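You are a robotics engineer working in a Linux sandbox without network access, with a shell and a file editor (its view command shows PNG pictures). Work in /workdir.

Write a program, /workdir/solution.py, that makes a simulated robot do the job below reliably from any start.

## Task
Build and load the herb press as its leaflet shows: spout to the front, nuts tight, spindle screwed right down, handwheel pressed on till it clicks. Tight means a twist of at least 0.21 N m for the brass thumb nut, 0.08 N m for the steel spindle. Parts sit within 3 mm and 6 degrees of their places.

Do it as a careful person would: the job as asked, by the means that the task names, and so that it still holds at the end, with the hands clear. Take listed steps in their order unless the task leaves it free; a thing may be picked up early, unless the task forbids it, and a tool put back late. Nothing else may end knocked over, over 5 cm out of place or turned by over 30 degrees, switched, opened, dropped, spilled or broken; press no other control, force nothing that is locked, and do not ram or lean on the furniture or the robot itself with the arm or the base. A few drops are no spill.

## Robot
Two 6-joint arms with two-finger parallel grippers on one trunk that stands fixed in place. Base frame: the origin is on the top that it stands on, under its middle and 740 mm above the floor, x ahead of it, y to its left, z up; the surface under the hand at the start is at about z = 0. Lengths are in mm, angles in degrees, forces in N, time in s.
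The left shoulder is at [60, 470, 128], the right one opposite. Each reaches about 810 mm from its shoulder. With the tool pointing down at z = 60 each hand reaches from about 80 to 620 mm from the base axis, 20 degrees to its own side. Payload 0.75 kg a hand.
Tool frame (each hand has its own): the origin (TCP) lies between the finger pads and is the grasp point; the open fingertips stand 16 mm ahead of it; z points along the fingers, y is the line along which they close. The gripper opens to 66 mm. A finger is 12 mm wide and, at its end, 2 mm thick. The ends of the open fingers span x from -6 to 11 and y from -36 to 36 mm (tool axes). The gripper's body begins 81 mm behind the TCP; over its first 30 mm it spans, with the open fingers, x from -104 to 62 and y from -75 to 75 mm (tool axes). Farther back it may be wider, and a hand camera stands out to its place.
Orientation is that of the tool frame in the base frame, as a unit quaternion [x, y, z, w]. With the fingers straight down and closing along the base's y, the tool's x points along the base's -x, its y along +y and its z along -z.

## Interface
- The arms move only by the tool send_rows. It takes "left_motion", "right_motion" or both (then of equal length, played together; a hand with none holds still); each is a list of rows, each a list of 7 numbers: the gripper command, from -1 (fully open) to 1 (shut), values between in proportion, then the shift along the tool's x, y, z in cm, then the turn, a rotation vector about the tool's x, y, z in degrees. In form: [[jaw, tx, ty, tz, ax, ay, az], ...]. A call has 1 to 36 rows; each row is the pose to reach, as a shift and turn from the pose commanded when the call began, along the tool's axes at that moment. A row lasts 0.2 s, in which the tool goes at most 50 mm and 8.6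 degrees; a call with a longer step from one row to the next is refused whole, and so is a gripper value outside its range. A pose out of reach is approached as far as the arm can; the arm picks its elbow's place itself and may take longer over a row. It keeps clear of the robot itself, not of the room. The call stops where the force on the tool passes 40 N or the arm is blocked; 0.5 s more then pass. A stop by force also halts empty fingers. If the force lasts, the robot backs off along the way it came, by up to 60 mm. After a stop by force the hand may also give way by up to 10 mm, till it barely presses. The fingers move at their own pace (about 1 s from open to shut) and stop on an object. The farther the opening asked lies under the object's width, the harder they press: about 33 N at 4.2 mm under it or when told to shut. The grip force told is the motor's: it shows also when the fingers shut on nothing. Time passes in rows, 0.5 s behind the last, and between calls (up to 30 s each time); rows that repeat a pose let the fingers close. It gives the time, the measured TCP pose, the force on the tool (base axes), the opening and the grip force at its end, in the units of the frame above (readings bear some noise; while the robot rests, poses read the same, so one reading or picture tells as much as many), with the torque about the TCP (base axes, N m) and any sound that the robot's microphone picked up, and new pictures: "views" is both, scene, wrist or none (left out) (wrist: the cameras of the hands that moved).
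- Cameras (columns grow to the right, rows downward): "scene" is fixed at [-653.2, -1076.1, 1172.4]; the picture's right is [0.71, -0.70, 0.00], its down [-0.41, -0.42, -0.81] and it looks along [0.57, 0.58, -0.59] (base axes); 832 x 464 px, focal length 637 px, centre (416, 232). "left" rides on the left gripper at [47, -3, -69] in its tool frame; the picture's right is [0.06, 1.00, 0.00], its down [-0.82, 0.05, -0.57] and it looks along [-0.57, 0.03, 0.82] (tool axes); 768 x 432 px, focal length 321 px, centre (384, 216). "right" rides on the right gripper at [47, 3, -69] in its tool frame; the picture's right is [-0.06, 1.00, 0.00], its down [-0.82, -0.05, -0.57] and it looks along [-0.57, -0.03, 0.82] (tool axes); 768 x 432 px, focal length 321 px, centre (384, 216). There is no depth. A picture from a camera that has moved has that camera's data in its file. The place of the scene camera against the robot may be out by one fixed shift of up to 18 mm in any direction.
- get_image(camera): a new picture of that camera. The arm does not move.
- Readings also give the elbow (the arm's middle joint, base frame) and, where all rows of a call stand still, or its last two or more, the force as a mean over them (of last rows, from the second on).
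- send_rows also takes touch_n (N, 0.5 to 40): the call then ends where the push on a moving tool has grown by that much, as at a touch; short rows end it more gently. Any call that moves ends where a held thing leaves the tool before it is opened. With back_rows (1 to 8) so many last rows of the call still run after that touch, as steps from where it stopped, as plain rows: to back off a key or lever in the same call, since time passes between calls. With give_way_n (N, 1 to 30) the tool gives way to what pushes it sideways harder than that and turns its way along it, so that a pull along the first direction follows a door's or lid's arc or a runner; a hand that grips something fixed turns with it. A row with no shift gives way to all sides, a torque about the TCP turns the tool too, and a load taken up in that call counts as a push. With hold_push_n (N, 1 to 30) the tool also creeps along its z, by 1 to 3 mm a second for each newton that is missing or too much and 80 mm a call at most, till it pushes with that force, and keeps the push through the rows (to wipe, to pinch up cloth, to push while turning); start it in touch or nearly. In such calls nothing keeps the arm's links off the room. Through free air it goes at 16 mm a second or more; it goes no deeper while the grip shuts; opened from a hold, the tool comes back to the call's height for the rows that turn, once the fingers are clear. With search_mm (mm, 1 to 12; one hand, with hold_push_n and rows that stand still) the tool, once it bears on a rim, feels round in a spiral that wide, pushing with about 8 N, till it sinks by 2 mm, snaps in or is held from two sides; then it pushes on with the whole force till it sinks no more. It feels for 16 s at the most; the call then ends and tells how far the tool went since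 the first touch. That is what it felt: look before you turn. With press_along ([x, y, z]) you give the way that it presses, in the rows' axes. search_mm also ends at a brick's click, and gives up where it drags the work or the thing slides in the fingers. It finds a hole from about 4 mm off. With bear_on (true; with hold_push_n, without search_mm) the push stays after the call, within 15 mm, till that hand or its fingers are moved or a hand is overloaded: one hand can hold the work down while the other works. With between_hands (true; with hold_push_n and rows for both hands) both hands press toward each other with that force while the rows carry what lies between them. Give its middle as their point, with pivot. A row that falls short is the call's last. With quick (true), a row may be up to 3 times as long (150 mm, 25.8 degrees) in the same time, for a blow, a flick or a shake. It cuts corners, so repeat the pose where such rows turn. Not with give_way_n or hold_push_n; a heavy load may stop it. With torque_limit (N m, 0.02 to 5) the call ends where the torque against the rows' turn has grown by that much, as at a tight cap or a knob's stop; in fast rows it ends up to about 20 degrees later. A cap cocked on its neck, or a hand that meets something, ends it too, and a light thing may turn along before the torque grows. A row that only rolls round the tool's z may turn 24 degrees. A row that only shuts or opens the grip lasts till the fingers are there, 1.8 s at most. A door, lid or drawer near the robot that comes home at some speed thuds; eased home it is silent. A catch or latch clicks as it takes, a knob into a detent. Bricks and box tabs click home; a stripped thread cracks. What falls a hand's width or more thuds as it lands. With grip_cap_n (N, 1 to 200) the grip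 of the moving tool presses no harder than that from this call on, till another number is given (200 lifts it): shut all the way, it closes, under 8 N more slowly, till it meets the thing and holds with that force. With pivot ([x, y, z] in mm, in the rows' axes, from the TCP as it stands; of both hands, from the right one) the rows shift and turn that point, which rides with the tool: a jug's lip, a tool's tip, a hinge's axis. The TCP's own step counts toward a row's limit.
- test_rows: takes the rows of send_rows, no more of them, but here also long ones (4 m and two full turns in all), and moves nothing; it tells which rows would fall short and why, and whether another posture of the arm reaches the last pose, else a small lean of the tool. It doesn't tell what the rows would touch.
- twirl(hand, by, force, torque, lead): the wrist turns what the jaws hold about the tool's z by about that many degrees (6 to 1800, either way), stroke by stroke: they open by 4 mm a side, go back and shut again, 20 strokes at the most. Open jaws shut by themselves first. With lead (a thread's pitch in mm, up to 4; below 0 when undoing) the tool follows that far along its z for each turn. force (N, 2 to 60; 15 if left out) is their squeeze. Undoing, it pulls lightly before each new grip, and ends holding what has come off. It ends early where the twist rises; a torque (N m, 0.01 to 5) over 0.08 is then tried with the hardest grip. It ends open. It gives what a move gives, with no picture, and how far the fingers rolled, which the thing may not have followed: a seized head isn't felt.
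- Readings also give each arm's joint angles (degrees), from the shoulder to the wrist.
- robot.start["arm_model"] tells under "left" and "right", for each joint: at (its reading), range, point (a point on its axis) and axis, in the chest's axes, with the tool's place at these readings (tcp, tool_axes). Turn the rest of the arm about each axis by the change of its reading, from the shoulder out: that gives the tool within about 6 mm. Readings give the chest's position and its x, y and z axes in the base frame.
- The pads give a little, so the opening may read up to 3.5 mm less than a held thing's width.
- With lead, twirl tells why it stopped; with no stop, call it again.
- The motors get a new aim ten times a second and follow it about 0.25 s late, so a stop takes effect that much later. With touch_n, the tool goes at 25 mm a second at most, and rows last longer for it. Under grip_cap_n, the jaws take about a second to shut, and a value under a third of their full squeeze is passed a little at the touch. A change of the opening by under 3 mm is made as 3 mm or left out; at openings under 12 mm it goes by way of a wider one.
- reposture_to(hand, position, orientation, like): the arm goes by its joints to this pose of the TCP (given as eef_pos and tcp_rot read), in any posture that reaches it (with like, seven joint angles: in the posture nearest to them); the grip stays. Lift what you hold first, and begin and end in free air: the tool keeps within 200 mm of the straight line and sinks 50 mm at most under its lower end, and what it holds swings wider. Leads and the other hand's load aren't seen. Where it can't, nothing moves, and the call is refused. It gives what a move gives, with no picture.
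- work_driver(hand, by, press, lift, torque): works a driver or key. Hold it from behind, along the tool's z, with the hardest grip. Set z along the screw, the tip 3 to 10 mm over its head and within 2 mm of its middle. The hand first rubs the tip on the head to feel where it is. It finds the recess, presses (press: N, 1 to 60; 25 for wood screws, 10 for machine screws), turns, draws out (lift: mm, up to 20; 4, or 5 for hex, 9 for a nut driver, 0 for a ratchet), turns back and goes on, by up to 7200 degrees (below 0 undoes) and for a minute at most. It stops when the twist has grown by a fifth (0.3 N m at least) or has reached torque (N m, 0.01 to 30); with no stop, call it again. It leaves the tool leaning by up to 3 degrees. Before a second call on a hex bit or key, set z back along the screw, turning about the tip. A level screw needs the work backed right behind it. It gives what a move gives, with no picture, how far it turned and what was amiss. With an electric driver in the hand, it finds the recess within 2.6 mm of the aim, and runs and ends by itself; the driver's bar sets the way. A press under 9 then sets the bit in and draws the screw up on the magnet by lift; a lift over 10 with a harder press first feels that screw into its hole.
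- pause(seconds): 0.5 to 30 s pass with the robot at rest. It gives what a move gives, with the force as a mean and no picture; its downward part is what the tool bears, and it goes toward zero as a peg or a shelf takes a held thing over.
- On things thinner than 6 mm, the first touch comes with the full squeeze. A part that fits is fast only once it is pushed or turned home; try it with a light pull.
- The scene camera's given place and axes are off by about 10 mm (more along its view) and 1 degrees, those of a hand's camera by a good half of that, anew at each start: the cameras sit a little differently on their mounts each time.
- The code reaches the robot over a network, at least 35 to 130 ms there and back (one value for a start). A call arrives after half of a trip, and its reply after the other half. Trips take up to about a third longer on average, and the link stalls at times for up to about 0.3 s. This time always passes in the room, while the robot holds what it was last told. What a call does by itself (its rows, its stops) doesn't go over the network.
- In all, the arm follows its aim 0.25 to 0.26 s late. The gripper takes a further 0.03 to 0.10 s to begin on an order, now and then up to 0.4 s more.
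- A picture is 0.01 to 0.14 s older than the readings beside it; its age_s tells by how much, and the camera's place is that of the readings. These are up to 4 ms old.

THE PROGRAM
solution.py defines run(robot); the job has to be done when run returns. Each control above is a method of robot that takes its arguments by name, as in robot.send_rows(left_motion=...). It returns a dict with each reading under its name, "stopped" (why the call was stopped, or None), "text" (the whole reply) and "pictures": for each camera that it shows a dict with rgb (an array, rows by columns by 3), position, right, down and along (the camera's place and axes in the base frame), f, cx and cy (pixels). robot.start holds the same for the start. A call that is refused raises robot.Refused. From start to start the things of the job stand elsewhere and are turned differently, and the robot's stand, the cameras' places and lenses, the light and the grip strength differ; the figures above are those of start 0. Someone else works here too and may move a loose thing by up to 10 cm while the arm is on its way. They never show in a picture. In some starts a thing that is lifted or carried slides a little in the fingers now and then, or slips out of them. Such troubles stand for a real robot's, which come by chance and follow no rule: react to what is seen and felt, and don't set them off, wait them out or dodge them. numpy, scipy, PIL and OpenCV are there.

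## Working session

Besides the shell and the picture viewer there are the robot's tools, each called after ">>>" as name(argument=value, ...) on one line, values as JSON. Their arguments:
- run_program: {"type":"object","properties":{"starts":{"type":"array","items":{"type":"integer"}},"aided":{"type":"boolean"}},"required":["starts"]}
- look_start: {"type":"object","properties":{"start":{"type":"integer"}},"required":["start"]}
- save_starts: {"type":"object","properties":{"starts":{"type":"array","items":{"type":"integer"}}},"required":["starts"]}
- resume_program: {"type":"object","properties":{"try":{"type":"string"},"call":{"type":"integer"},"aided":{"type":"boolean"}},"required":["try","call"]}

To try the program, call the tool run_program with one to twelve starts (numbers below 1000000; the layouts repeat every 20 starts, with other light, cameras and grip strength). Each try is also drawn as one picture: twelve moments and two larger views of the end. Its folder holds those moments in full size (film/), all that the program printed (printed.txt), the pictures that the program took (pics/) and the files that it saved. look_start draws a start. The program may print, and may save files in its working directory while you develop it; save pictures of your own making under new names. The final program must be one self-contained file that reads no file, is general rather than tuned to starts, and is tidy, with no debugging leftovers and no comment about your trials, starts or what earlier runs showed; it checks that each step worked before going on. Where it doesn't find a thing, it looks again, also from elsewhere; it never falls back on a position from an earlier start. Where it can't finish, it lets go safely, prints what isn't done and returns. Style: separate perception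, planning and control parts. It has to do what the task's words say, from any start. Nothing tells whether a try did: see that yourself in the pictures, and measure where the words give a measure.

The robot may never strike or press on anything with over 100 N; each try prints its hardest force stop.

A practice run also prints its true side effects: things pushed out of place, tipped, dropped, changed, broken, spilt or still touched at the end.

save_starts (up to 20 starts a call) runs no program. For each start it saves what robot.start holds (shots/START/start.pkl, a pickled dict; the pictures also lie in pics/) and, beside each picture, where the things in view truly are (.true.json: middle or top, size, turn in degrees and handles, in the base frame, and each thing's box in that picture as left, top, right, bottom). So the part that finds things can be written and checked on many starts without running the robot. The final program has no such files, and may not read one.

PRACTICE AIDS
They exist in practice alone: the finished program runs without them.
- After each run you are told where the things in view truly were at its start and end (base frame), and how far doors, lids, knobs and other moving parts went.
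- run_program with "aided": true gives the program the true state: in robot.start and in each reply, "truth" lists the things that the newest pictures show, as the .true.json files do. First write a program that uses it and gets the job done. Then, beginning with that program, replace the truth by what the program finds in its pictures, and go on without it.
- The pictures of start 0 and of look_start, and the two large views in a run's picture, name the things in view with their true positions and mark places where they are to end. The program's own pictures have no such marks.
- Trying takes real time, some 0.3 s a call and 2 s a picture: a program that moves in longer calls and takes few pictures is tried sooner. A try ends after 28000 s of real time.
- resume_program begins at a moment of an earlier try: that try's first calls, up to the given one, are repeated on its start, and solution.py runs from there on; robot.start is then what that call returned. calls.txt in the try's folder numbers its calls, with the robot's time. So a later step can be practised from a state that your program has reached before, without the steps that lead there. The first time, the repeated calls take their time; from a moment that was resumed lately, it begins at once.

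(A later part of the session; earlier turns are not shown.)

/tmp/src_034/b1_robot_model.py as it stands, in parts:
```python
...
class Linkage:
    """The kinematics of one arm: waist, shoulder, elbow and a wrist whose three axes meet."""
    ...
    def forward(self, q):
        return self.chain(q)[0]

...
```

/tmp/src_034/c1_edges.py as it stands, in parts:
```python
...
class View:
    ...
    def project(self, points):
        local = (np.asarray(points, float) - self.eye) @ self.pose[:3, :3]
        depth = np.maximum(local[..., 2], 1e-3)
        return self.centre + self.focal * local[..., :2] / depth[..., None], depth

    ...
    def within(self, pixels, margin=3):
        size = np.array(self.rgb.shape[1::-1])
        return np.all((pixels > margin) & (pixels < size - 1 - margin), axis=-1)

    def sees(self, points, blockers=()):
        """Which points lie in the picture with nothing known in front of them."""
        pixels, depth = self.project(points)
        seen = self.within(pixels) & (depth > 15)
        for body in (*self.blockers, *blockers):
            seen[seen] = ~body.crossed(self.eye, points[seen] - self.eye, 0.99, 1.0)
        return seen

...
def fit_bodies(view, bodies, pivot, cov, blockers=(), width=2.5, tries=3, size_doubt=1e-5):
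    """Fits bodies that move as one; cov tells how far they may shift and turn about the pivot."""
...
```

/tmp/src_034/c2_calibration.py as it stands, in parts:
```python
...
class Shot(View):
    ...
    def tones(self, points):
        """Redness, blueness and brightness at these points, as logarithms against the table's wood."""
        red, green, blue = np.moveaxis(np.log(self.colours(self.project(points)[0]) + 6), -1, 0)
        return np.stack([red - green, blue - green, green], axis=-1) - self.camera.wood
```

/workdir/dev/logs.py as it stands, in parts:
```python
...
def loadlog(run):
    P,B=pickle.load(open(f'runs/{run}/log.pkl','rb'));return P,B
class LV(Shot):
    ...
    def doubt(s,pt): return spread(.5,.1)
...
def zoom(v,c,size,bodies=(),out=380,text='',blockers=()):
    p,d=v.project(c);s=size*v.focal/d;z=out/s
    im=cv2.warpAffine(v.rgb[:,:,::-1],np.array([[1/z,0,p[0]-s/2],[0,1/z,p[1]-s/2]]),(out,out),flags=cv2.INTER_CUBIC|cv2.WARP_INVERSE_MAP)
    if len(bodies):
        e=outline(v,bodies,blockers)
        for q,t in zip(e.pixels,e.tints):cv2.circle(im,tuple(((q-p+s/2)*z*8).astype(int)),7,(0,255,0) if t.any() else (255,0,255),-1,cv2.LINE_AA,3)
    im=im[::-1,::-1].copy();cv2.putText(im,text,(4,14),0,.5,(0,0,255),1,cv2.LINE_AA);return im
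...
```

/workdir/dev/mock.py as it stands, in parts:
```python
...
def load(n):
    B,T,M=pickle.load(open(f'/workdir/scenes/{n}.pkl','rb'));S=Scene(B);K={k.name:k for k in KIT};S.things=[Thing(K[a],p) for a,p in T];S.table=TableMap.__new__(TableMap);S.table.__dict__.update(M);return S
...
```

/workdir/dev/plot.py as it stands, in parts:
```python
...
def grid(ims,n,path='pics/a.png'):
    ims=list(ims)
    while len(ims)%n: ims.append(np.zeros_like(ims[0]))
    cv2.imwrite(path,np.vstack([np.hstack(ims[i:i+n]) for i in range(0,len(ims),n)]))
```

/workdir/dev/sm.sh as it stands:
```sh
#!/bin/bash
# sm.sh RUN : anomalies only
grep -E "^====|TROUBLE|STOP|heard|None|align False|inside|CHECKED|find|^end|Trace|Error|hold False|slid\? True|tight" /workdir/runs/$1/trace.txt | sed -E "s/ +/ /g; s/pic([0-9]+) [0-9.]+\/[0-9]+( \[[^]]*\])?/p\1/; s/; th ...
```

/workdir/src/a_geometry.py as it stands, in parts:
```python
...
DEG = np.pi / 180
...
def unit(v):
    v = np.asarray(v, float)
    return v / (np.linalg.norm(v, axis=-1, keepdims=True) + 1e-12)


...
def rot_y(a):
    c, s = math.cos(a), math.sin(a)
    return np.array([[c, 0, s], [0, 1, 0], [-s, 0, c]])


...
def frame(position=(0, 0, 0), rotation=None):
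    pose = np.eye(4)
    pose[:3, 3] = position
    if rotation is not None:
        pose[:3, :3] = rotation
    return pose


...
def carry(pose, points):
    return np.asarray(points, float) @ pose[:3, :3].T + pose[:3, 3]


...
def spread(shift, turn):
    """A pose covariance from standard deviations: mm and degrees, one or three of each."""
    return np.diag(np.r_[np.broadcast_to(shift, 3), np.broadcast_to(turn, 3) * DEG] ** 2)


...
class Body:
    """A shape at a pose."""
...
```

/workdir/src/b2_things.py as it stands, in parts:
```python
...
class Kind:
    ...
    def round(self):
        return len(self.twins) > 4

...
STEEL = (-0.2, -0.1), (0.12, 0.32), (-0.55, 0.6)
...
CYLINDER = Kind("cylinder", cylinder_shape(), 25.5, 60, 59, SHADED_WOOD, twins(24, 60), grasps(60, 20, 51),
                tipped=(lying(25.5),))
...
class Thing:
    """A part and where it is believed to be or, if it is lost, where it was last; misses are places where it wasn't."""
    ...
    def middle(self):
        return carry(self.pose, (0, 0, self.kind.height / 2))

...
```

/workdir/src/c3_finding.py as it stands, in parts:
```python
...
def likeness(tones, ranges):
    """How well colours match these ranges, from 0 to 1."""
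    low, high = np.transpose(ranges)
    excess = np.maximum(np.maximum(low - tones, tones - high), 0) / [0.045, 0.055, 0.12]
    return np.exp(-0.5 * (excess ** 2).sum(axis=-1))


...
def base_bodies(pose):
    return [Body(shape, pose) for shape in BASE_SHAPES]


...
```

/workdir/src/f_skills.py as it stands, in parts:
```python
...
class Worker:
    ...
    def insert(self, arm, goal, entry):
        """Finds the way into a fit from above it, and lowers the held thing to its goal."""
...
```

```bash
cd /workdir; grep -n -A45 "TIPPING" runs/035_start1/trace.txt | cut -c1-330 | tail -32; echo; dev/sm.sh 035_start6 1800
```

```text
65-  #120 pic34 0.55/498 [-0.4 -0.7 0.9]  #122 pic35 0.55/54   find 2 0.23 [-188.0 229.5 24.8][-40.0 41.0 -144.6] 89  err[0.1 1.0 0.5] true[-209 250 25] tilt 90
66-  find 2 0.31 [-286.4 21.5 25.4][-52.6 22.7 156.7] 90  err[-105.0 -216.6 0.4] true[-209 250 25] tilt 90
67-  find 2 0.3 [-286.5 21.3 25.4][-52.6 22.7 156.6] 90  err[-105.1 -216.7 0.4] true[-209 250 25] tilt 90
68-  find 2 0.31 [-286.4 21.5 25.4][-52.6 22.7 156.7] 90  err[-105.0 -216.6 0.4] true[-209 250 25] tilt 90
69-  find 2 0.3 [-286.5 21.3 25.4][-52.6 22.7 156.6] 90  err[-105.1 -216.7 0.4] true[-209 250 25] tilt 90
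70-  #124 pic36 0.57/674 [0.1 -0.3 0.3]  #126 pic37 0.55/336 [0.1 -0.1 0.1]  find 4 0.18 [-41.3 -14.1 25.4][54.2 18.7 19.0] 90  err[196.1 -254.4 0.4] true[-209 250 25] tilt 90
71-  #129 pic38 0.00/0   find 5 0.21 [-186.5 228.8 25.8][-40.8 40.2 -129.9] 91  err[1.1 -0.2 0.2] true[-209 250 25] tilt 90
72-  #132 pic39 0.00/0   #134 pic40 0.00/0   find 7 0.16 [21.2 484.7 27.5][18.7 -4.3 -0.3] 20  err[240.0 232.5 30.8] true[-209 250 25] tilt 90
73-  #136 pic41 0.55/359 [-0.2 -0.1 -0.1]  #138 pic42 0.65/161 [-0.4 -0.5 -0.1]  find 9 0.19 [-42.1 -16.9 25.4][53.3 21.1 21.6] 90  err[194.8 -255.9 0.4] true[-209 250 25] tilt 90
74-  #140 pic43 0.00/0   #142 pic44 0.00/0   find 11 0.16 [234.9 246.4 22.7][24.4 -1.3 0.5] 25  err[456.6 -4.3 24.8] true[-209 250 25] tilt 90
75-  find 11 0.19 [-327.8 -11.0 35.7][23.3 52.4 66.0] 90  err[-106.6 -233.6 10.7] true[-209 250 25] tilt 90
76-  #145 pic45 0.61/664 [0.4 0.5 0.3]  #147 pic46 0.66/325 [0.3 0.4 0.2]  find 13 0.17 [-8.6 34.6 25.4][14.3 -55.5 -75.5] 90  err[207.9 -244.5 0.4] true[-209 250 25] tilt 90
77-  #149 pic47 0.57/325 [-0.3 0.6 0.3]  #151 pic48 0.55/368 [0.2 0.2 0.2]  find 15 0.19 [230.5 -278.9 30.7][-0.3 55.3 89.2] 75  err[439.3 -500.0 13.5] true[-209 250 25] tilt 90
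78-   #152 send_rows {}  right hand out of reach, approached as far as the arm can: row 18 (row 18: the arm would meet the robot's body; short by 4.0 mm and 0.0 degrees)
79-  #152 TROUBLE the right arm was stopped: None
80-==== #152 t=286.7 cylinder
81-  #158 pic49 0.55/490 [-0.1 -0.1 -0.0]  #160 pic50 0.51/44   find 2 0.21 [-187.9 229.2 24.9][-39.9 41.1 -157.1] 89  err[0.2 0.7 0.6] true[-209 250 25] tilt 90
82-  find 2 0.3 [-266.6 68.9 59.2][-52.8 22.3 157.1] 90  err[-85.2 -169.4 34.2] true[-209 250 25] tilt 90
83-  #162 pic51 0.00/0   #167 pic52 0.00/0   find 4 0.15 [-357.7 14.3 25.5][57.2 -2.8 -2.8] 90  err[-118.7 -237.1 0.5] true[-209 250 25] tilt 90
84-  find 4 0.17 [-324.8 -17.0 25.4][15.6 55.1 74.2] 90  err[-107.7 -238.1 0.4] true[-209 250 25] tilt 90
85-  #171 pic53 0.57/666 [0.0 -0.0 0.0]  #173 pic54 0.53/339 [0.0 -0.2 0.1]  find 6 0.17 [-15.7 23.7 37.4][31.9 -46.4 133.0] 101  err[210.0 -250.6 6.8] true[-209 250 25] tilt 90
86-  #176 pic55 0.00/0   find 7 0.1 [-205.2 410.7 34.5][-39.2 41.6 -11.8] 94  err[-16.7 182.5 7.6] true[-209 250 25] tilt 90
87-  #179 pic56 0.00/0   #181 pic57 0.00/0   find 9 0.15 [27.1 485.3 24.9][18.7 -4.7 6.4] 20  err[245.9 232.9 28.2] true[-209 250 25] tilt 90
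88-  #183 pic58 0.55/357 [-0.1 -0.1 -0.1]  #185 pic59 0.65/163 [-0.1 -0.2 -0.0]  find 11 0.17 [257.5 255.1 10.7][24.3 -1.1 1.0] 25  err[479.2 4.5 12.8] true[-209 250 25] tilt 90
89-  #187 pic60 0.00/0   #189 pic61 0.00/0   find 13 0.18 [234.0 246.1 23.5][24.3 -1.3 0.8] 25  err[455.8 -4.6 25.6] true[-209 250 25] tilt 90
90-  find 13 0.16 [-325.0 -16.7 25.4][14.4 55.4 75.4] 90  err[-108.4 -237.7 0.4] true[-209 250 25] tilt 90
91-  #192 pic62 0.61/668 [0.2 0.2 0.1]  #194 pic63 0.68/366 [0.1 0.1 0.0]  find 15 0.19 [28.6 -75.5 10.0][0.0 0.0 0.0] 0  err[237.6 -325.5 15.0] true[-209 250 25] tilt 90
92-  #196 pic64 0.58/314 [-0.2 0.0 -0.0]  #198 pic65 0.55/365 [0.1 0.0 0.0]  find 17 0.17 [-6.8 17.6 25.4][28.0 -50.0 -60.8] 90  err[216.8 -258.6 0.4] true[-209 250 25] tilt 90
93-   #199 send_rows {}  right hand out of reach, approached as far as the arm can: row 18 (row 18: the arm would meet the robot's body; short by 6.0 mm and 0.0 degrees)
94-  #199 TROUBLE the right arm was stopped: None
95-==== #199 t=430.4 cylinder
96-  #205 pic66 0.54/489 [-0.0 -0.0 0.0]  #207 pic67 0.54/44   find 2 0.23 [-188.1 229.4 25.4][-40.3 40.8 134.7] 90  err[-0.2 0.8 0.4] true[-209 250 25] tilt 90


==== #41 t=51.7 drip pan; #52 {} STOP row 4 (right hand): the held thing left the tool; #52 TROUBLE the drip pan slipped from the fingers;
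==== #52 t=92.2 drip pan; #57 p20 #59 pic21 0.67/621 [0.0 0.3 0.0] find 2 0.62 [-91.5 -262.6 0.0][0 0 -32.1] 0 err[-0.4 -0.0 -0.0] tilt 0 yaw -122.0; #61 p22 #63 pic23 0.00/0 find 4 0.61 [-91.4 -262.5 0.0][0 0 -32.2] 0 err[-0.3 0.1 0.0] tilt 0 yaw -122.0; CHECKED [-0.4 -1.0 -0.6] err[0.1 -0.2 -0.5] tilt 0 yaw -89.0;
==== #91 t=144.4 sieve; #106 {} STOP heard: thud | row 14 (left hand): the held thing left the tool; #106 TROUBLE the sieve slipped from the fingers;
==== #106 t=166.9 sieve; #111 p33 #113 pic34 0.61/701 [0.3 -0.1 0.1] find 2 0.6 [31.4 113.5 8.1][-0.4 16.2 0.0] 16 err[0.3 -0.0 -0.1] tilt 16; #115 p35 #117 pic36 0.63/198 [0.1 -0.2 0.1] find 4 0.64 [31.3 113.5 8.3][-1.1 16.4 1.4] 17 err[0.2 -0.1 0.1] tilt 16; #133 {} STOP row 4 (left hand): the held thing left the tool; #133 TROUBLE the sieve slipped from the fingers;
==== #133 t=208.1 sieve; #138 p39 #140 pic40 0.59/650 [0.0 0.1 -0.1] find 2 0.62 [30.6 116.3 7.6][-0.4 15.3 -0.0] 15 err[0.6 -0.4 -0.6] tilt 16; #142 p41 #144 pic42 0.62/199 [0.1 0.0 0.0] find 4 0.65 [30.5 116.2 8.0][-1.2 15.5 0.2] 16 err[0.4 -0.4 -0.2] tilt 16; CHECKED [-0.5 0.7 -0.2] err[-0.0 0.5 -0.2] tilt 0;
==== TIPPING cylinder; #185 {} STOP row 15 (right hand): the held thing left the tool; #185 TROUBLE the cylinder slipped from the fingers;
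==== #185 t=282.1 cylinder; #190 p52 #192 pic53 0.63/550 [0.1 0.1 -0.0] find 2 0.15 [-103.3 -368.2 35.5][4.1 -57.2 -85.9] 90 err[11.8 -0.1 10.5] tilt 90; #194 p54 #196 pic55 0.63/339 [0.1 0.1 0.1] find 4 0.16 [15.0 -40.2 35.5][-49.9 28.1 150.6] 90 err[101.8 372.5 10.5] tilt 90; #198 p56 #200 pic57 0.55/283 [-0.2 0.0 -0.1] find 6 0.11 [-131.7 -573.3 45.4][56.9 3.5 47.4] 85 err[11.1 -173.5 23.1] tilt 90; #202 p58 #204 pic59 0.55/460 [-0.1 0.1 0.2] find 8 0.14 [-12.6 -36.3 43.2][39.4 41.6 46.5] 90 err[121.1 383.5 18.2] tilt 90; find 8 0.34 [-288.1 -51.7 25.5][-47.1 -32.7 -145.3] 90 err[-199.7 329.2 0.5] tilt 90; #206 p60 find 9 0.13 [-325.0 -106.4 29.5][13.5 55.7 -17.2] 91 err[-204.9 320.7 3.8] tilt 90; find 9 0.13 [-296.3 -24.3 42.1][-24.7 -47.3 74.1] 111 err[-196.2 348.9 6.2] tilt 90; #209 p61 #211 pic62 0.00/0 find 11 0.12 [238.9 -492.6 29.7][26.2 0.6 1.4] 27 err[365.6 -94.3 31.4] tilt 90; #212 TROUBLE the right arm was stopped: None;
==== #212 t=360.7 cylinder; #217 p63 #219 pic64 0.62/532 [0.1 0.1 0.0] find 2 0.14 [-99.0 -365.5 25.4][7.3 -56.8 -82.7] 90 err[17.8 2.8 0.4] tilt 90; #221 p65 #223 pic66 0.63/335 [-0.0 -0.0 -0.1] find 4 0.15 [-17.7 -34.2 0.0][0 0 0.0] 0 err[95.3 363.8 5.0] tilt 90; #225 p67 #227 pic68 0.56/275 [-0.2 -0.0 -0.1] find 6 0.11 [-145.9 -608.9 25.4][-33.5 46.5 125.8] 90 err[-50.4 -186.6 0.4] tilt 90; #229 p69 #231 pic70 0.55/457 [0.1 0.0 0.2] find 8 0.16 [-11.8 -24.4 0.0][0 0 0.0] 0 err[101.2 373.6 5.0] tilt 90; find 8 0.34 [-288.6 -49.5 25.5][-46.4 -33.6 -144.1] 90 err[-199.9 330.9 0.5] tilt 90; #233 p71 find 9 0.12 [-339.2 -80.9 50.3][10.6 55.8 88.7] 82 err[-220.7 346.3 29.2] tilt 90; find 9 0.14 [-314.1 -46.4 24.2][-11.7 -56.1 -15.1] 89 err[-207.3 322.2 -0.2] tilt 90; #236 p72 #238 pic73 0.00/0 find 11 0.11 [241.9 -493.4 14.5][26.8 -0.6 4.9] 28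 err[368.9 -95.7 16.0] tilt 90; #239 TROUBLE the right arm was stopped: None;
==== #239 t=436.7 cylinder; #244 p74 #246 pic75 0.63/520 [0.1 0.1 0.1] find 2 0.22 [-116.7 -368.0 25.5][7.9 -56.7 -82.0] 90 err[0.4 0.3 0.5] tilt 90; #248 p76 #250 pic77 0.63/342 [-0.1 0.1 0.0] find 4 0.15 [-31.4 -68.2 3.0][0 0 0.0] 0 err[81.6 329.8 8.0] tilt 90; #252 p78 #254 pic79 0.56/270 [0.1 -0.1 0.0] find 6 0.19 [-121.7 -586.5 25.5][57.3 0.3 0.3] 90 err[21.3 -188.4 0.5] tilt 90; #256 p80 #258 pic81 0.56/479 [-0.0 -0.1 0.1] find 8 0.14 [-18.2 -33.5 0.0][0 0 0.0] 0 err[94.8 364.5 5.0] tilt 90; find 8 0.26 [-339.4 -80.9 21.7][45.9 34.2 -8.4] 88 err[-202.4 335.0 -2.4] tilt 90; #260 p82 #262 pic83 0.00/0 find 10 0.09 [238.6 -493.4 17.4][31.3 -1.5 -0.3] 33 err[368.0 -96.2 17.5] tilt 90; #263 TROUBLE the right arm was stopped: None;
==== #263 t=500.6 cylinder; #268 p84 #270 pic85 0.62/528 [0.1 -0.0 0.1] find 2 0.15 [-104.9 -367.9 35.5][5.6 -57.0 -84.4] 90 err[11.1 0.2 10.5] tilt 90; #272 p86 #274 pic87 0.63/336 [0.1 -0.0 -0.0] find 4 0.16 [28.4 -30.3 25.4][-44.3 36.3 140.7] 90 err[118.1 386.7 0.4] tilt 90; #276 p88 #278 pic89 0.56/262 [-0.1 0.0 -0.1] find 6 0.15 [-167.7 -582.6 43.8][0.0 57.3 90.0] 90 err[-54.7 -154.6 18.8] tilt 90; #280 p90 #282 pic91 0.56/437 [0.1 -0.0 0.1] find 8 0.18 [14.2 -37.4 58.2][-26.5 40.3 -34.2] 123 err[113.3 381.7 17.1] tilt 90; find 8 0.37 [-288.5 -50.0 25.5][-46.5 -33.4 -144.3] 90 err[-199.8 330.5 0.5] tilt 90; #284 p92 find 9 0.15 [-313.2 -45.5 25.5][-10.1 -56.4 -100.2] 90 err[-205.5 323.0 0.5] tilt 90; find 9 0.18 [-323.4 -104.7 25.5][10.1 56.4 79.8] 90 err[-205.1 322.8 0.5] tilt 90; #287 p93 #289 pic94 0.00/0 find 11 0.15 [183.4 -295.9 15.0][0.2 27.1 -12.0] 28 err[296.5 116.3 16.4] tilt 90; #290 TROUBLE the right arm was stopped: None;
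==== #290 t=580.5 cylinder; #295 p95 #297 pic96 0.63/550 [-0.2 0.0 -0.1] find 2 0.25 [-116.7 -368.0 25.4][7.9 -56.8 -82.1] 90 err[0.4 0.3 0.4] tilt 90; #299 p97 #301 pic98 0.63/336 [-0.0 0.1 0.0] find 4 0.15 [-25.7 -54.0 63.7][36.2 44.4 50.8] 90 err[106.2 367.3 38.7] tilt 90; #303 p99 #305 pic100 0.55/277 [-0.1 0.0 -0.0] find 6 0.14 [-167.7 -582.2 44.7][-0.1 57.3 90.1] 90 err[-54.8 -154.2 19.7] tilt 90; #307 p101 #309 pic102 0.56/441 [0.1 -0.0 0.1] find 8 0.16 [-18.8 -37.0 0.0][0 0 0.0] 0 err[94.2 361.0 5.0] tilt 90; find 8 0.33 [-284.4 -56.9 31.3][-47.2 -32.5 -145.4] 90 err[-196.1 324.1 6.3] tilt 90; #311 p103 find 9 0.15 [-324.9 -105.5 25.4][11.1 56.2 78.8] 90 err[-206.0 322.0 0.4] tilt 90; find 9 0.15 [-324.9 -105.5 25.4][11.1 56.2 78.8] 90 err[-206.0 322.0 0.4] tilt 90; #314 p104 #316 pic105 0.00/0 find 11 0.12 [167.3 -291.6 13.7][2.4 24.3 26.1] 25 err[281.6 119.1 15.8] tilt 90; #317 TROUBLE the right arm was stopped: None;
==== #317 t=661.9 cylinder; #322 p106 #324 pic107 0.62/535 [0 0 0.0] find 2 0.16 [-99.5 -365.4 25.4][7.1 -56.9 -82.9] 90 err[17.3 2.8 0.4] tilt 90; #326 p108 #328 pic109 0.62/352 [-0.1 0.0 -0.0] find 4 0.14 [-12.6 -36.7 0.0][0 0 0.0] 0 err[100.4 361.3 5.0] tilt 90; #330 p110 #332 pic111 0.56/270 [-0.0 -0.0 -0.0] find 6 0.15 [-168.8 -581.7 45.4][0.3 57.3 89.7] 90 err[-55.6 -153.7 20.4] tilt 90; #334 p112 #336 pic113 0.55/426 [-0.0 -0.0 0.1] find 8 0.14 [-13.0 -37.6 0.0][0 0 0.0] 0 err[100.0 360.4 5.0] tilt 90; find 8 0.28 [-321.9 -45.1 6.8][7.2 -17.5 -4.3] 19 err[-205.1 343.7 10.1] tilt 90; #338 p114 #340 pic115 0.00/0 find 10 0.08 [236.7 -493.2 19.2][30.8 -1.5 0.3] 33 err[365.8 -96.0 19.5] tilt 90; #341 TROUBLE the right arm was stopped: None;
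==== #341 t=727.9 cylinder; #346 p116 #348 pic117 0.62/530 [0.1 0.0 0.0] find 2 0.15 [-96.9 -427.5 35.5][-3.8 57.2 93.8] 90 err[14.1 0.4 10.5] tilt 90; #350 p118 #352 pic119 0.62/362 [0 0 -0.0] find 4 0.2 [21.6 -44.2 40.2][-41.0 39.1 -115.4] 99 err[113.2 374.3 10.6] tilt 90; #354 p120 #356 pic121 0.56/272 [-0.0 0.0 0.0] find 6 0.2 [-164.0 -540.9 18.5][-0.7 -50.0 -90.4] 61 err[-51.4 -169.1 8.1] tilt 90; #358 p122 #360 pic123 0.55/479 [0.0 -0.2 0.0] find 8 0.16 [-8.3 -23.2 0.0][0 0 0.0] 0 err[104.7 374.8 5.0] tilt 90; find 8 0.33 [-285.3 -56.1 30.8][-47.2 -32.5 -145.4] 90 err[-197.0 324.8 5.8] tilt 90; #362 p124 find 9 0.16 [-327.6 -106.2 25.4][13.3 55.7 76.5] 90 err[-207.6 321.0 0.4] tilt 90; find 9 0.16 [-327.2 -106.3 25.4][13.5 55.7 76.4] 90 err[-207.2 320.8 0.4] tilt 90; #365 p125 #367 pic126 0.00/0 find 11 0.18 [220.5 -489.5 26.7][15.6 0.2 1.1] 16 err[341.6 -91.4 30.6] tilt 90; #368 TROUBLE the right arm was stopped: None;
==== #368 t=806.7 cylinder; #373 p127 #375 pic128 0.62/527 [-0.0 0.0 -0.0] find 2 0.16 [-105.3 -368.8 35.5][4.2 -57.1 -85.8] 90 err[9.9 -0.7 10.5] tilt 90; #377 p129 #379 pic130 0.63/315 [0 0 0.0] find 4 0.15 [-14.8 -35.7 0.0][0.0 0.0 0.0] 0 err[98.2 362.3 5.0] tilt 90; #381 p131 #383 pic132 0.55/265 [-0.1 0.0 0.0] find 6 0.18 [-141.5 -578.5 25.4][57.3 -0.2 -0.2] 90 err[1.5 -180.6 0.4] tilt 90; #385 p133 #387 pic134 0.56/452 [0.1 -0.1 0.1] find 8 0.21 [18.8 -47.9 39.8][-33.5 45.0 -120.1] 102 err[114.3 373.6 8.8] tilt 90; find 8 0.31 [-283.8 -57.5 32.3][-47.0 -32.7 -145.2] 90 err[-195.4 323.4 7.3] tilt 90; #389 p135 find 9 0.16 [-325.2 -105.8 25.5][11.7 56.1 78.2] 90 err[-206.1 321.6 0.5] tilt 90; find 9 0.17 [-295.3 -74.1 36.6][-37.8 43.0 131.3] 90 err[-202.1 346.4 11.6] tilt 90; #392 p136 #394 pic137 0.00/0 find 11 0.07 [-24.5 -561.4 35.5][-3.4 -57.2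 -93.4] 90 err[86.8 -193.4 10.5] tilt 90; #395 TROUBLE the right arm was stopped: None;
==== #395 t=885.5 cylinder; #400 p138 #402 pic139 0.62/532 [0 0 0.0] find 2 0.15 [-103.1 -367.7 35.5][5.2 -57.1 -84.8] 90 err[12.6 0.4 10.5] tilt 90; #404 p140 #406 pic141 0.64/333 [0 0 -0.0] find 4 0.15 [-32.1 -70.3 3.7][0.0 0.0 0.0] 0 err[80.9 327.7 8.7] tilt 90; #408 p142 #410 pic143 0.56/276 [0.0 -0.1 -0.0] find 6 0.14 [-168.3 -582.0 44.1][0.4 57.3 89.6] 90 err[-55.1 -154.0 19.1] tilt 90; #412 p144 #414 pic145 0.55/469 [-0.0 -0.1 0.1] find 8 0.15 [-26.0 -53.2 63.1][31.8 47.6 56.2] 90 err[103.7 369.8 38.1] tilt 90; find 8 0.35 [-284.9 -56.5 30.7][-47.3 -32.3 -145.7] 90 err[-196.7 324.5 5.7] tilt 90; #416 p146 find 9 0.16 [-325.3 -105.8 25.5][11.2 56.2 78.8] 90 err[-206.5 321.6 0.5] tilt 90; find 9 0.16 [-325.7 -105.7 25.5][11.2 56.2 78.7] 90 err[-206.9 321.7 0.5] tilt 90; #419 p147 #421 pic148 0.00/0 find 11 0.09 [251.1 -495.3 13.3][31.8 -2.0 -1.1] 34 err[380.7 -98.4 13.3] tilt 90; #422 TROUBLE the right arm was stopped: None;
==== #422 t=967.3 cylinder; #427 p149 #429 pic150 0.63/523 [0.0 0.1 0.1] find 2 0.17 [-110.3 -368.9 35.5][6.4 -56.9 -83.6] 90 err[6.0 -0.7 10.5] tilt 90; #431 p151 #433 pic152 0.63/338 [-0.0 0.1 0.0] find 4 0.17 [19.5 -46.8 41.8][-40.0 38.9 -99.4] 103 err[111.6 371.6 10.1] tilt 90; #435 p153 #437 pic154 0.55/272 [-0.1 0.0 -0.0] find 6 0.13 [-168.0 -582.3 44.3][0.2 57.3 89.8] 90 err[-55.0 -154.3 19.3] tilt 90; #439 p155 #441 pic156 0.55/431 [0.1 -0.0 0.1] find 8 0.14 [-28.1 -53.3 64.2][38.1 42.8 48.4] 90 err[104.8 367.2 39.2] tilt 90; find 8 0.27 [-320.3 -47.8 7.8][7.1 -17.9 -1.1] 20 err[-203.6 340.9 11.0] tilt 90; #443 p157 #445 pic158 0.00/0 find 10 0.1 [240.1 -493.6 17.0][28.2 -0.9 0.7] 30 err[367.9 -96.1 18.2] tilt 90; #446 TROUBLE the right arm was stopped: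 None;
==== #446 t=1032.8 cylinder; #451 p159 #453 pic160 0.62/537 [0.1 -0.0 -0.0] find 2 0.16 [-108.8 -368.8 36.1][6.0 -57.0 -2.5] 89 err[7.3 -0.6 11.5] tilt 90; #455 p161 #457 pic162 0.63/337 [0.2 0.0 0.0] find 4 0.14 [-23.2 -46.8 0.0][0 0 0.0] 0 err[89.8 351.2 5.0] tilt 90; #459 p163 #461 pic164 0.55/276 [-0.1 -0.0 -0.1] find 6 0.15 [-187.5 -565.6 25.5][38.6 -42.4 -47.7] 90 err[-54.3 -189.8 0.5] tilt 90; #463 p165 #465 pic166 0.54/462 [0.0 -0.0 0.2] find 8 0.17 [14.0 -36.1 56.8][-26.9 40.3 -30.7] 122 err[112.9 383.0 15.8] tilt 90; find 8 0.34 [-284.6 -56.7 31.2][-47.0 -32.7 -145.2] 90 err[-196.2 324.2 6.2] tilt 90; #467 p167 find 9 0.15 [-322.5 -105.2 26.5][10.5 56.3 -7.6] 89 err[-204.0 322.3 2.2] tilt 90; find 9 0.14 [-313.1 -46.7 25.5][-13.3 -55.7 -103.4] 90 err[-207.1 322.1 0.5] tilt 90; #470 p168 #472 pic169 0.00/0 find 11 0.09 [250.9 -497.1 10.2][27.8 -0.3 -0.9] 29 err[378.5 -99.3 11.4] tilt 90; #473 TROUBLE the right arm was stopped: None;end 475 1115.6 1464 475;
```

```bash
cd /workdir && grep -E "meet the robot" runs/035_start6/trace.txt runs/035_start1/trace.txt | cut -c1-60 | head -3; cat > /tmp/v.py <<'E'
import sys;sys.path.insert(0,'dev')
from logs import *
for run,n in (('035_start1',152),('035_start6',212)):
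    A=pickle.load(open(f'runs/{run}/aims.pkl','rb'));a=[a for a in A if a[0]==n][0];L=Linkage((60,470 if a[1]=='left' else -470,128))
    for q in (a[2][1],a[4],a[3][-1]): P=L.forward(q);print(a[1],(q/DEG).round(0),P[:3,3].round(0),P[:3,2].round(2),P[:3,0].round(2))
ims=[]
for run,ids in (('035_start1',(30,31,32,34,35,38)),('035_start6',(52,53,63,74,95,96))):
  P,B=loadlog(run)
  for i in ids:
    v=LV(P[i]);t=[t for t in P[i]['truth'] if 'cylinder' in t['name']]
    if t: c=np.array(t[0]['centre'])+B[:3,3]-[350,round(B[1,3]/50)*50,0];ims.append(zoom(v,c,120,text=f"{i} {t[0]['tilt']}",out=250))
grid(ims,6)
E
OMP_NUM_THREADS=1 timeout 100 python3 /tmp/v.py
```

```text
runs/035_start6/trace.txt:   #212 send_rows {}  right hand o
runs/035_start6/trace.txt:   #239 send_rows {}  right hand o
runs/035_start6/trace.txt:   #263 send_rows {}  right hand o
right [ 31.  26.  66.  -1.  89. -58.] [ 474. -228.  159.] [-0.01 -0.04 -1.  ] [-0.02 -1.    0.04]
right [ -19.  -68.  140.   -1.  108. -131.] [  85. -483.  187.] [-0.03 -0.01 -1.  ] [ 0.36 -0.93  0.  ]
right [ -25.  -74.  146.   -1.  110. -138.] [  65. -476.  163.] [-0.03 -0.01 -1.  ] [ 0.39 -0.92 -0.  ]
right [ -1.   4.  99.   1.  78. -57.] [ 431. -470.  157.] [-0.01  0.02 -1.  ] [-0.56 -0.83 -0.01]
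right [ -34.  -68.  142.    2.  106. -139.] [  88. -483.  178.] [ 0.01  0.02 -1.  ] [ 0.26 -0.97 -0.02]
right [ -38.  -76.  147.    2.  109. -147.] [  68. -469.  155.] [ 0.01  0.03 -1.  ] [ 0.34 -0.94 -0.02]
```

View /workdir/pics/a.png

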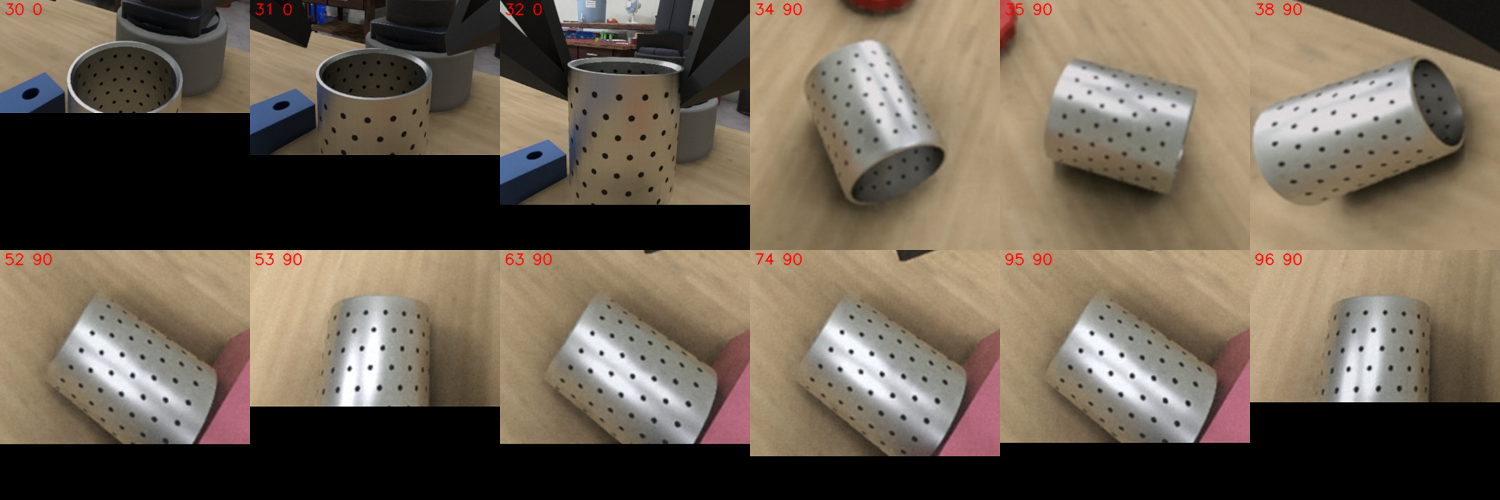

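```bash
cd /workdir && cat > /tmp/v.py <<'E'
import sys;sys.path.insert(0,'dev')
from logs import *
ims=[]
P,B=loadlog('035_start1');T=[p for n,p in P[34]['things'] if n=='cylinder'][0];print(T.round(2));th=Thing(CYLINDER,T);L=[]
for i in range(33,min(len(P),120)):
    v=LV(P[i])
    if v.sees(th.middle[None])[0] and v.within(v.project(th.middle)[0],40):
        d=v.eye-th.middle;L.append((round(unit(d)@T[:3,2],2),round(np.linalg.norm(d)),i))
L.sort();print(L[:4],L[-4:])
for c,d,i in (L[0],L[2],L[-1],L[-3]):
    v=LV(P[i]);ims.append(zoom(v,th.middle,105,text=f"{i} {c} {d}",out=380))
grid(ims,4)
E
OMP_NUM_THREADS=1 timeout 100 python3 /tmp/v.py
```

```text
[[  0.     0.71   0.71 118.79]
 [ -0.     0.71  -0.71 271.21]
 [ -1.     0.     0.    25.5 ]
 [  0.     0.     0.     1.  ]]
[(np.float64(-0.53), 280, 73), (np.float64(-0.52), 279, 39), (np.float64(-0.52), 279, 90), (np.float64(-0.52), 279, 105)] [(np.float64(0.61), 312, 69), (np.float64(0.61), 313, 118), (np.float64(0.61), 314, 52), (np.float64(0.61), 316, 86)]
```

View /workdir/pics/a.png

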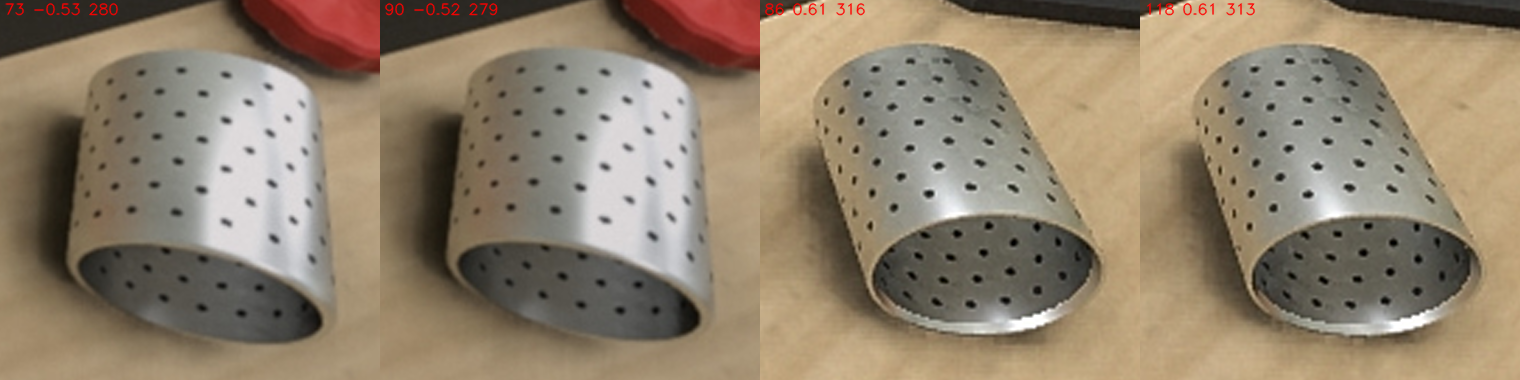

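```bash
cd /workdir && cat > /tmp/t.py <<'E'
import sys;sys.path.insert(0,'dev')
from logs import *
P,B=loadlog('035_start1');T=[p for n,p in P[34]['things'] if n=='cylinder'][0];th=Thing(CYLINDER,T);F=frame((0,0,60),rot_y(np.pi))
for i in range(34,76):
    v=LV(P[i])
    if v.sees(th.middle[None])[0] and v.within(v.project(th.middle)[0],40):
        d=v.eye-th.middle;o=[]
        for X in (T,T@F):
            f=fit_bodies(v,[Body(CYLINDER.shape,X)],th.middle,spread((2.5,2.5,1.2),(.3,.3,6))+v.doubt(0),(),4,2,size_doubt=.01);o.append(f'{f.score:.2f}/{f.balanced:.2f}/{f.count}')
        pts=carry(T,CYLINDER.shape.cloud*[.85,.85,1]);t=v.tones(pts)
        print(i,round(unit(d)@T[:3,2],2),round(np.linalg.norm(d)),*o,likeness(t,STEEL).mean().round(2),np.median(t,0))
E
OMP_NUM_THREADS=1 timeout 100 python3 /tmp/t.py; cat > /tmp/v.py <<'E'
import sys;sys.path.insert(0,'dev')
from logs import *
ims=[]
for run,a,b,c in (('034_start21',31,50,(147,165,9)),('034_start28',33,70,(69,62,9))):
    P,B=loadlog(run);c=np.array(c)+B[:3,3];T=min([p for n,p in P[a+3]['things'] if n=='pillar'],key=lambda p:abs(p[2,2]));L=[]
    for e in (0,98):
        L=[];pt=carry(T,(0,0,e))
        for i in range(a,len(P)):
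            v=LV(P[i]);d=v.eye-pt
            if v.sees(pt[None],base_bodies(B))[0]: L.append((unit(d)@T[:3,2]*(1 if e else -1)/np.linalg.norm(d),i))
        s,i=max(L);v=LV(P[i]);v.rgb=(255*(v.rgb/255.)**.55).astype('u1');ims.append(zoom(v,pt,45,text=f"{i} {e}",out=300))
grid(ims,4)
E
OMP_NUM_THREADS=1 timeout 100 python3 /tmp/v.py
```

```text
34 -0.49 240 0.46/0.45/326 0.38/0.36/287 0.69 [-0.12  0.17 -0.05]
35 -0.14 238 0.50/0.47/259 0.43/0.38/263 0.7 [-0.12  0.17 -0.07]
37 0.23 219 0.43/0.41/251 0.46/0.44/240 0.75 [-0.11  0.14 -0.09]
38 -0.45 275 0.52/0.52/327 0.41/0.41/284 0.64 [-0.11  0.17 -0.07]
39 -0.52 279 0.51/0.49/327 0.40/0.38/288 0.65 [-0.11  0.17 -0.18]
49 -0.49 238 0.46/0.45/326 0.38/0.36/287 0.7 [-0.12  0.18 -0.03]
50 -0.15 237 0.52/0.49/258 0.42/0.38/262 0.71 [-0.12  0.17 -0.04]
52 0.61 314 0.63/0.62/293 0.58/0.56/327 0.68 [-0.12  0.15 -0.19]
54 0.23 218 0.42/0.41/248 0.46/0.44/236 0.75 [-0.11  0.14 -0.08]
55 -0.45 274 0.53/0.52/327 0.42/0.42/284 0.64 [-0.11  0.17 -0.  ]
56 -0.52 280 0.51/0.50/327 0.41/0.39/288 0.66 [-0.11  0.17 -0.12]
66 -0.49 239 0.46/0.45/327 0.38/0.36/287 0.67 [-0.12  0.17 -0.17]
67 -0.14 238 0.51/0.49/259 0.43/0.39/262 0.71 [-0.12  0.17  0.01]
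69 0.61 312 0.63/0.62/292 0.57/0.56/327 0.62 [-0.12  0.14 -0.3 ]
71 0.22 219 0.39/0.38/268 0.44/0.41/254 0.75 [-0.11  0.14 -0.12]
72 -0.45 275 0.53/0.52/327 0.41/0.41/284 0.64 [-0.11  0.16 -0.02]
73 -0.53 280 0.52/0.50/327 0.41/0.38/288 0.66 [-0.11  0.17 -0.11]
```

View /workdir/pics/a.png

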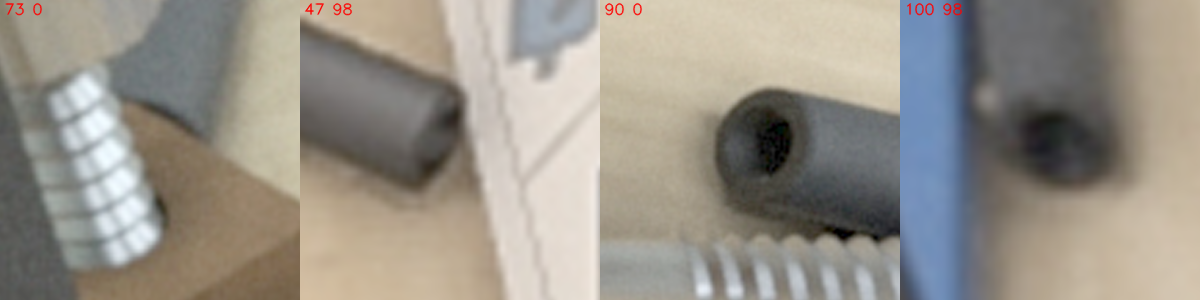

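```bash
cd /workdir && for d in runs/0[123]*; do [ -f $d/trace.txt ] || continue; g=$(grep -c "gripped" $d/trace.txt); s=$(grep -c "left the tool" $d/trace.txt); m=$(grep -c "not where it was" $d/trace.txt); [ $g -gt 2 ] && echo -n "$(basename $d | sed s/start//):$g/$s/$m "; done; echo; grep -h "left the tool" runs/0[123]*/trace.txt | grep -oE "row [0-9]+" | sort | uniq -c | tr '\n' ' '; grep -B3 "left the tool" runs/035_start6/trace.txt | grep -E "hold|STOP" | cut -c1-150; sed -n '50,53p;104,107p;131,134p;183,186p' runs/035_start6/calls.txt | cut -c1-110
```

```text
010_2:4/0/0 011_15:4/0/0 011_2:7/1/0 017_1:11/0/0 017_2:13/1/0 022_1:11/0/0 022_6:11/0/0 026_1:4/1/0 032_0:3/0/0 032_2:3/0/0 032_3:15/1/13 032_7:19/0/0 032_8:3/0/0 033_20:17/0/0 033_23:20/1/0 034_21:14/1/1 034_28:12/0/2 035_1:3/0/0 035_6:6/4/0 
      1 row 14       1 row 15       1 row 2       5 row 4       1 row 5       1 row 6       2 row 7    #52 send_rows {} STOP stopped in row 4 (right hand): the held thing left the tool; the commanded pose is now the measured one
  #105 pic32 0.00/0      hold True 0.65/400 0.65/400 [0.6 -0.1 0.0 0.1 -0.1 0.0] [-18.0 305.4 48.4][-0.5 0.0 -30.4]  err[-1.1 0.4 -0.6] true[-17 305 5
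   #106 send_rows {} STOP heard: thud | stopped in row 14 (left hand): the held thing left the tool; the commanded pose is now the measured one
   #133 send_rows {} STOP stopped in row 4 (left hand): the held thing left the tool; the commanded pose is now the measured one
  #184 pic51 0.00/0      hold True 0.59/296 0.60/296 [0.6 0.3 -0.4 -0.1 -0.1 -0.5] [-19.4 -375.1 22.5][0.0 0.1 30.5]  err[-0.4 -0.0 -0.5] true[-19 -37
   #185 send_rows {} STOP stopped in row 15 (right hand): the held thing left the tool; the commanded pose is now the measured one
50 89.6 s send_rows
51 90.8 s send_rows
52 92.2 s send_rows
53 93.2 s send_rows
104 162.7 s send_rows
105 162.8 s get_image
106 166.9 s send_rows
107 168.7 s send_rows
131 204.8 s send_rows
132 206.5 s send_rows
133 208.1 s send_rows
134 209.9 s send_rows
183 277.8 s send_rows
184 277.9 s get_image
185 282.1 s send_rows
186 283.1 s send_rows
```

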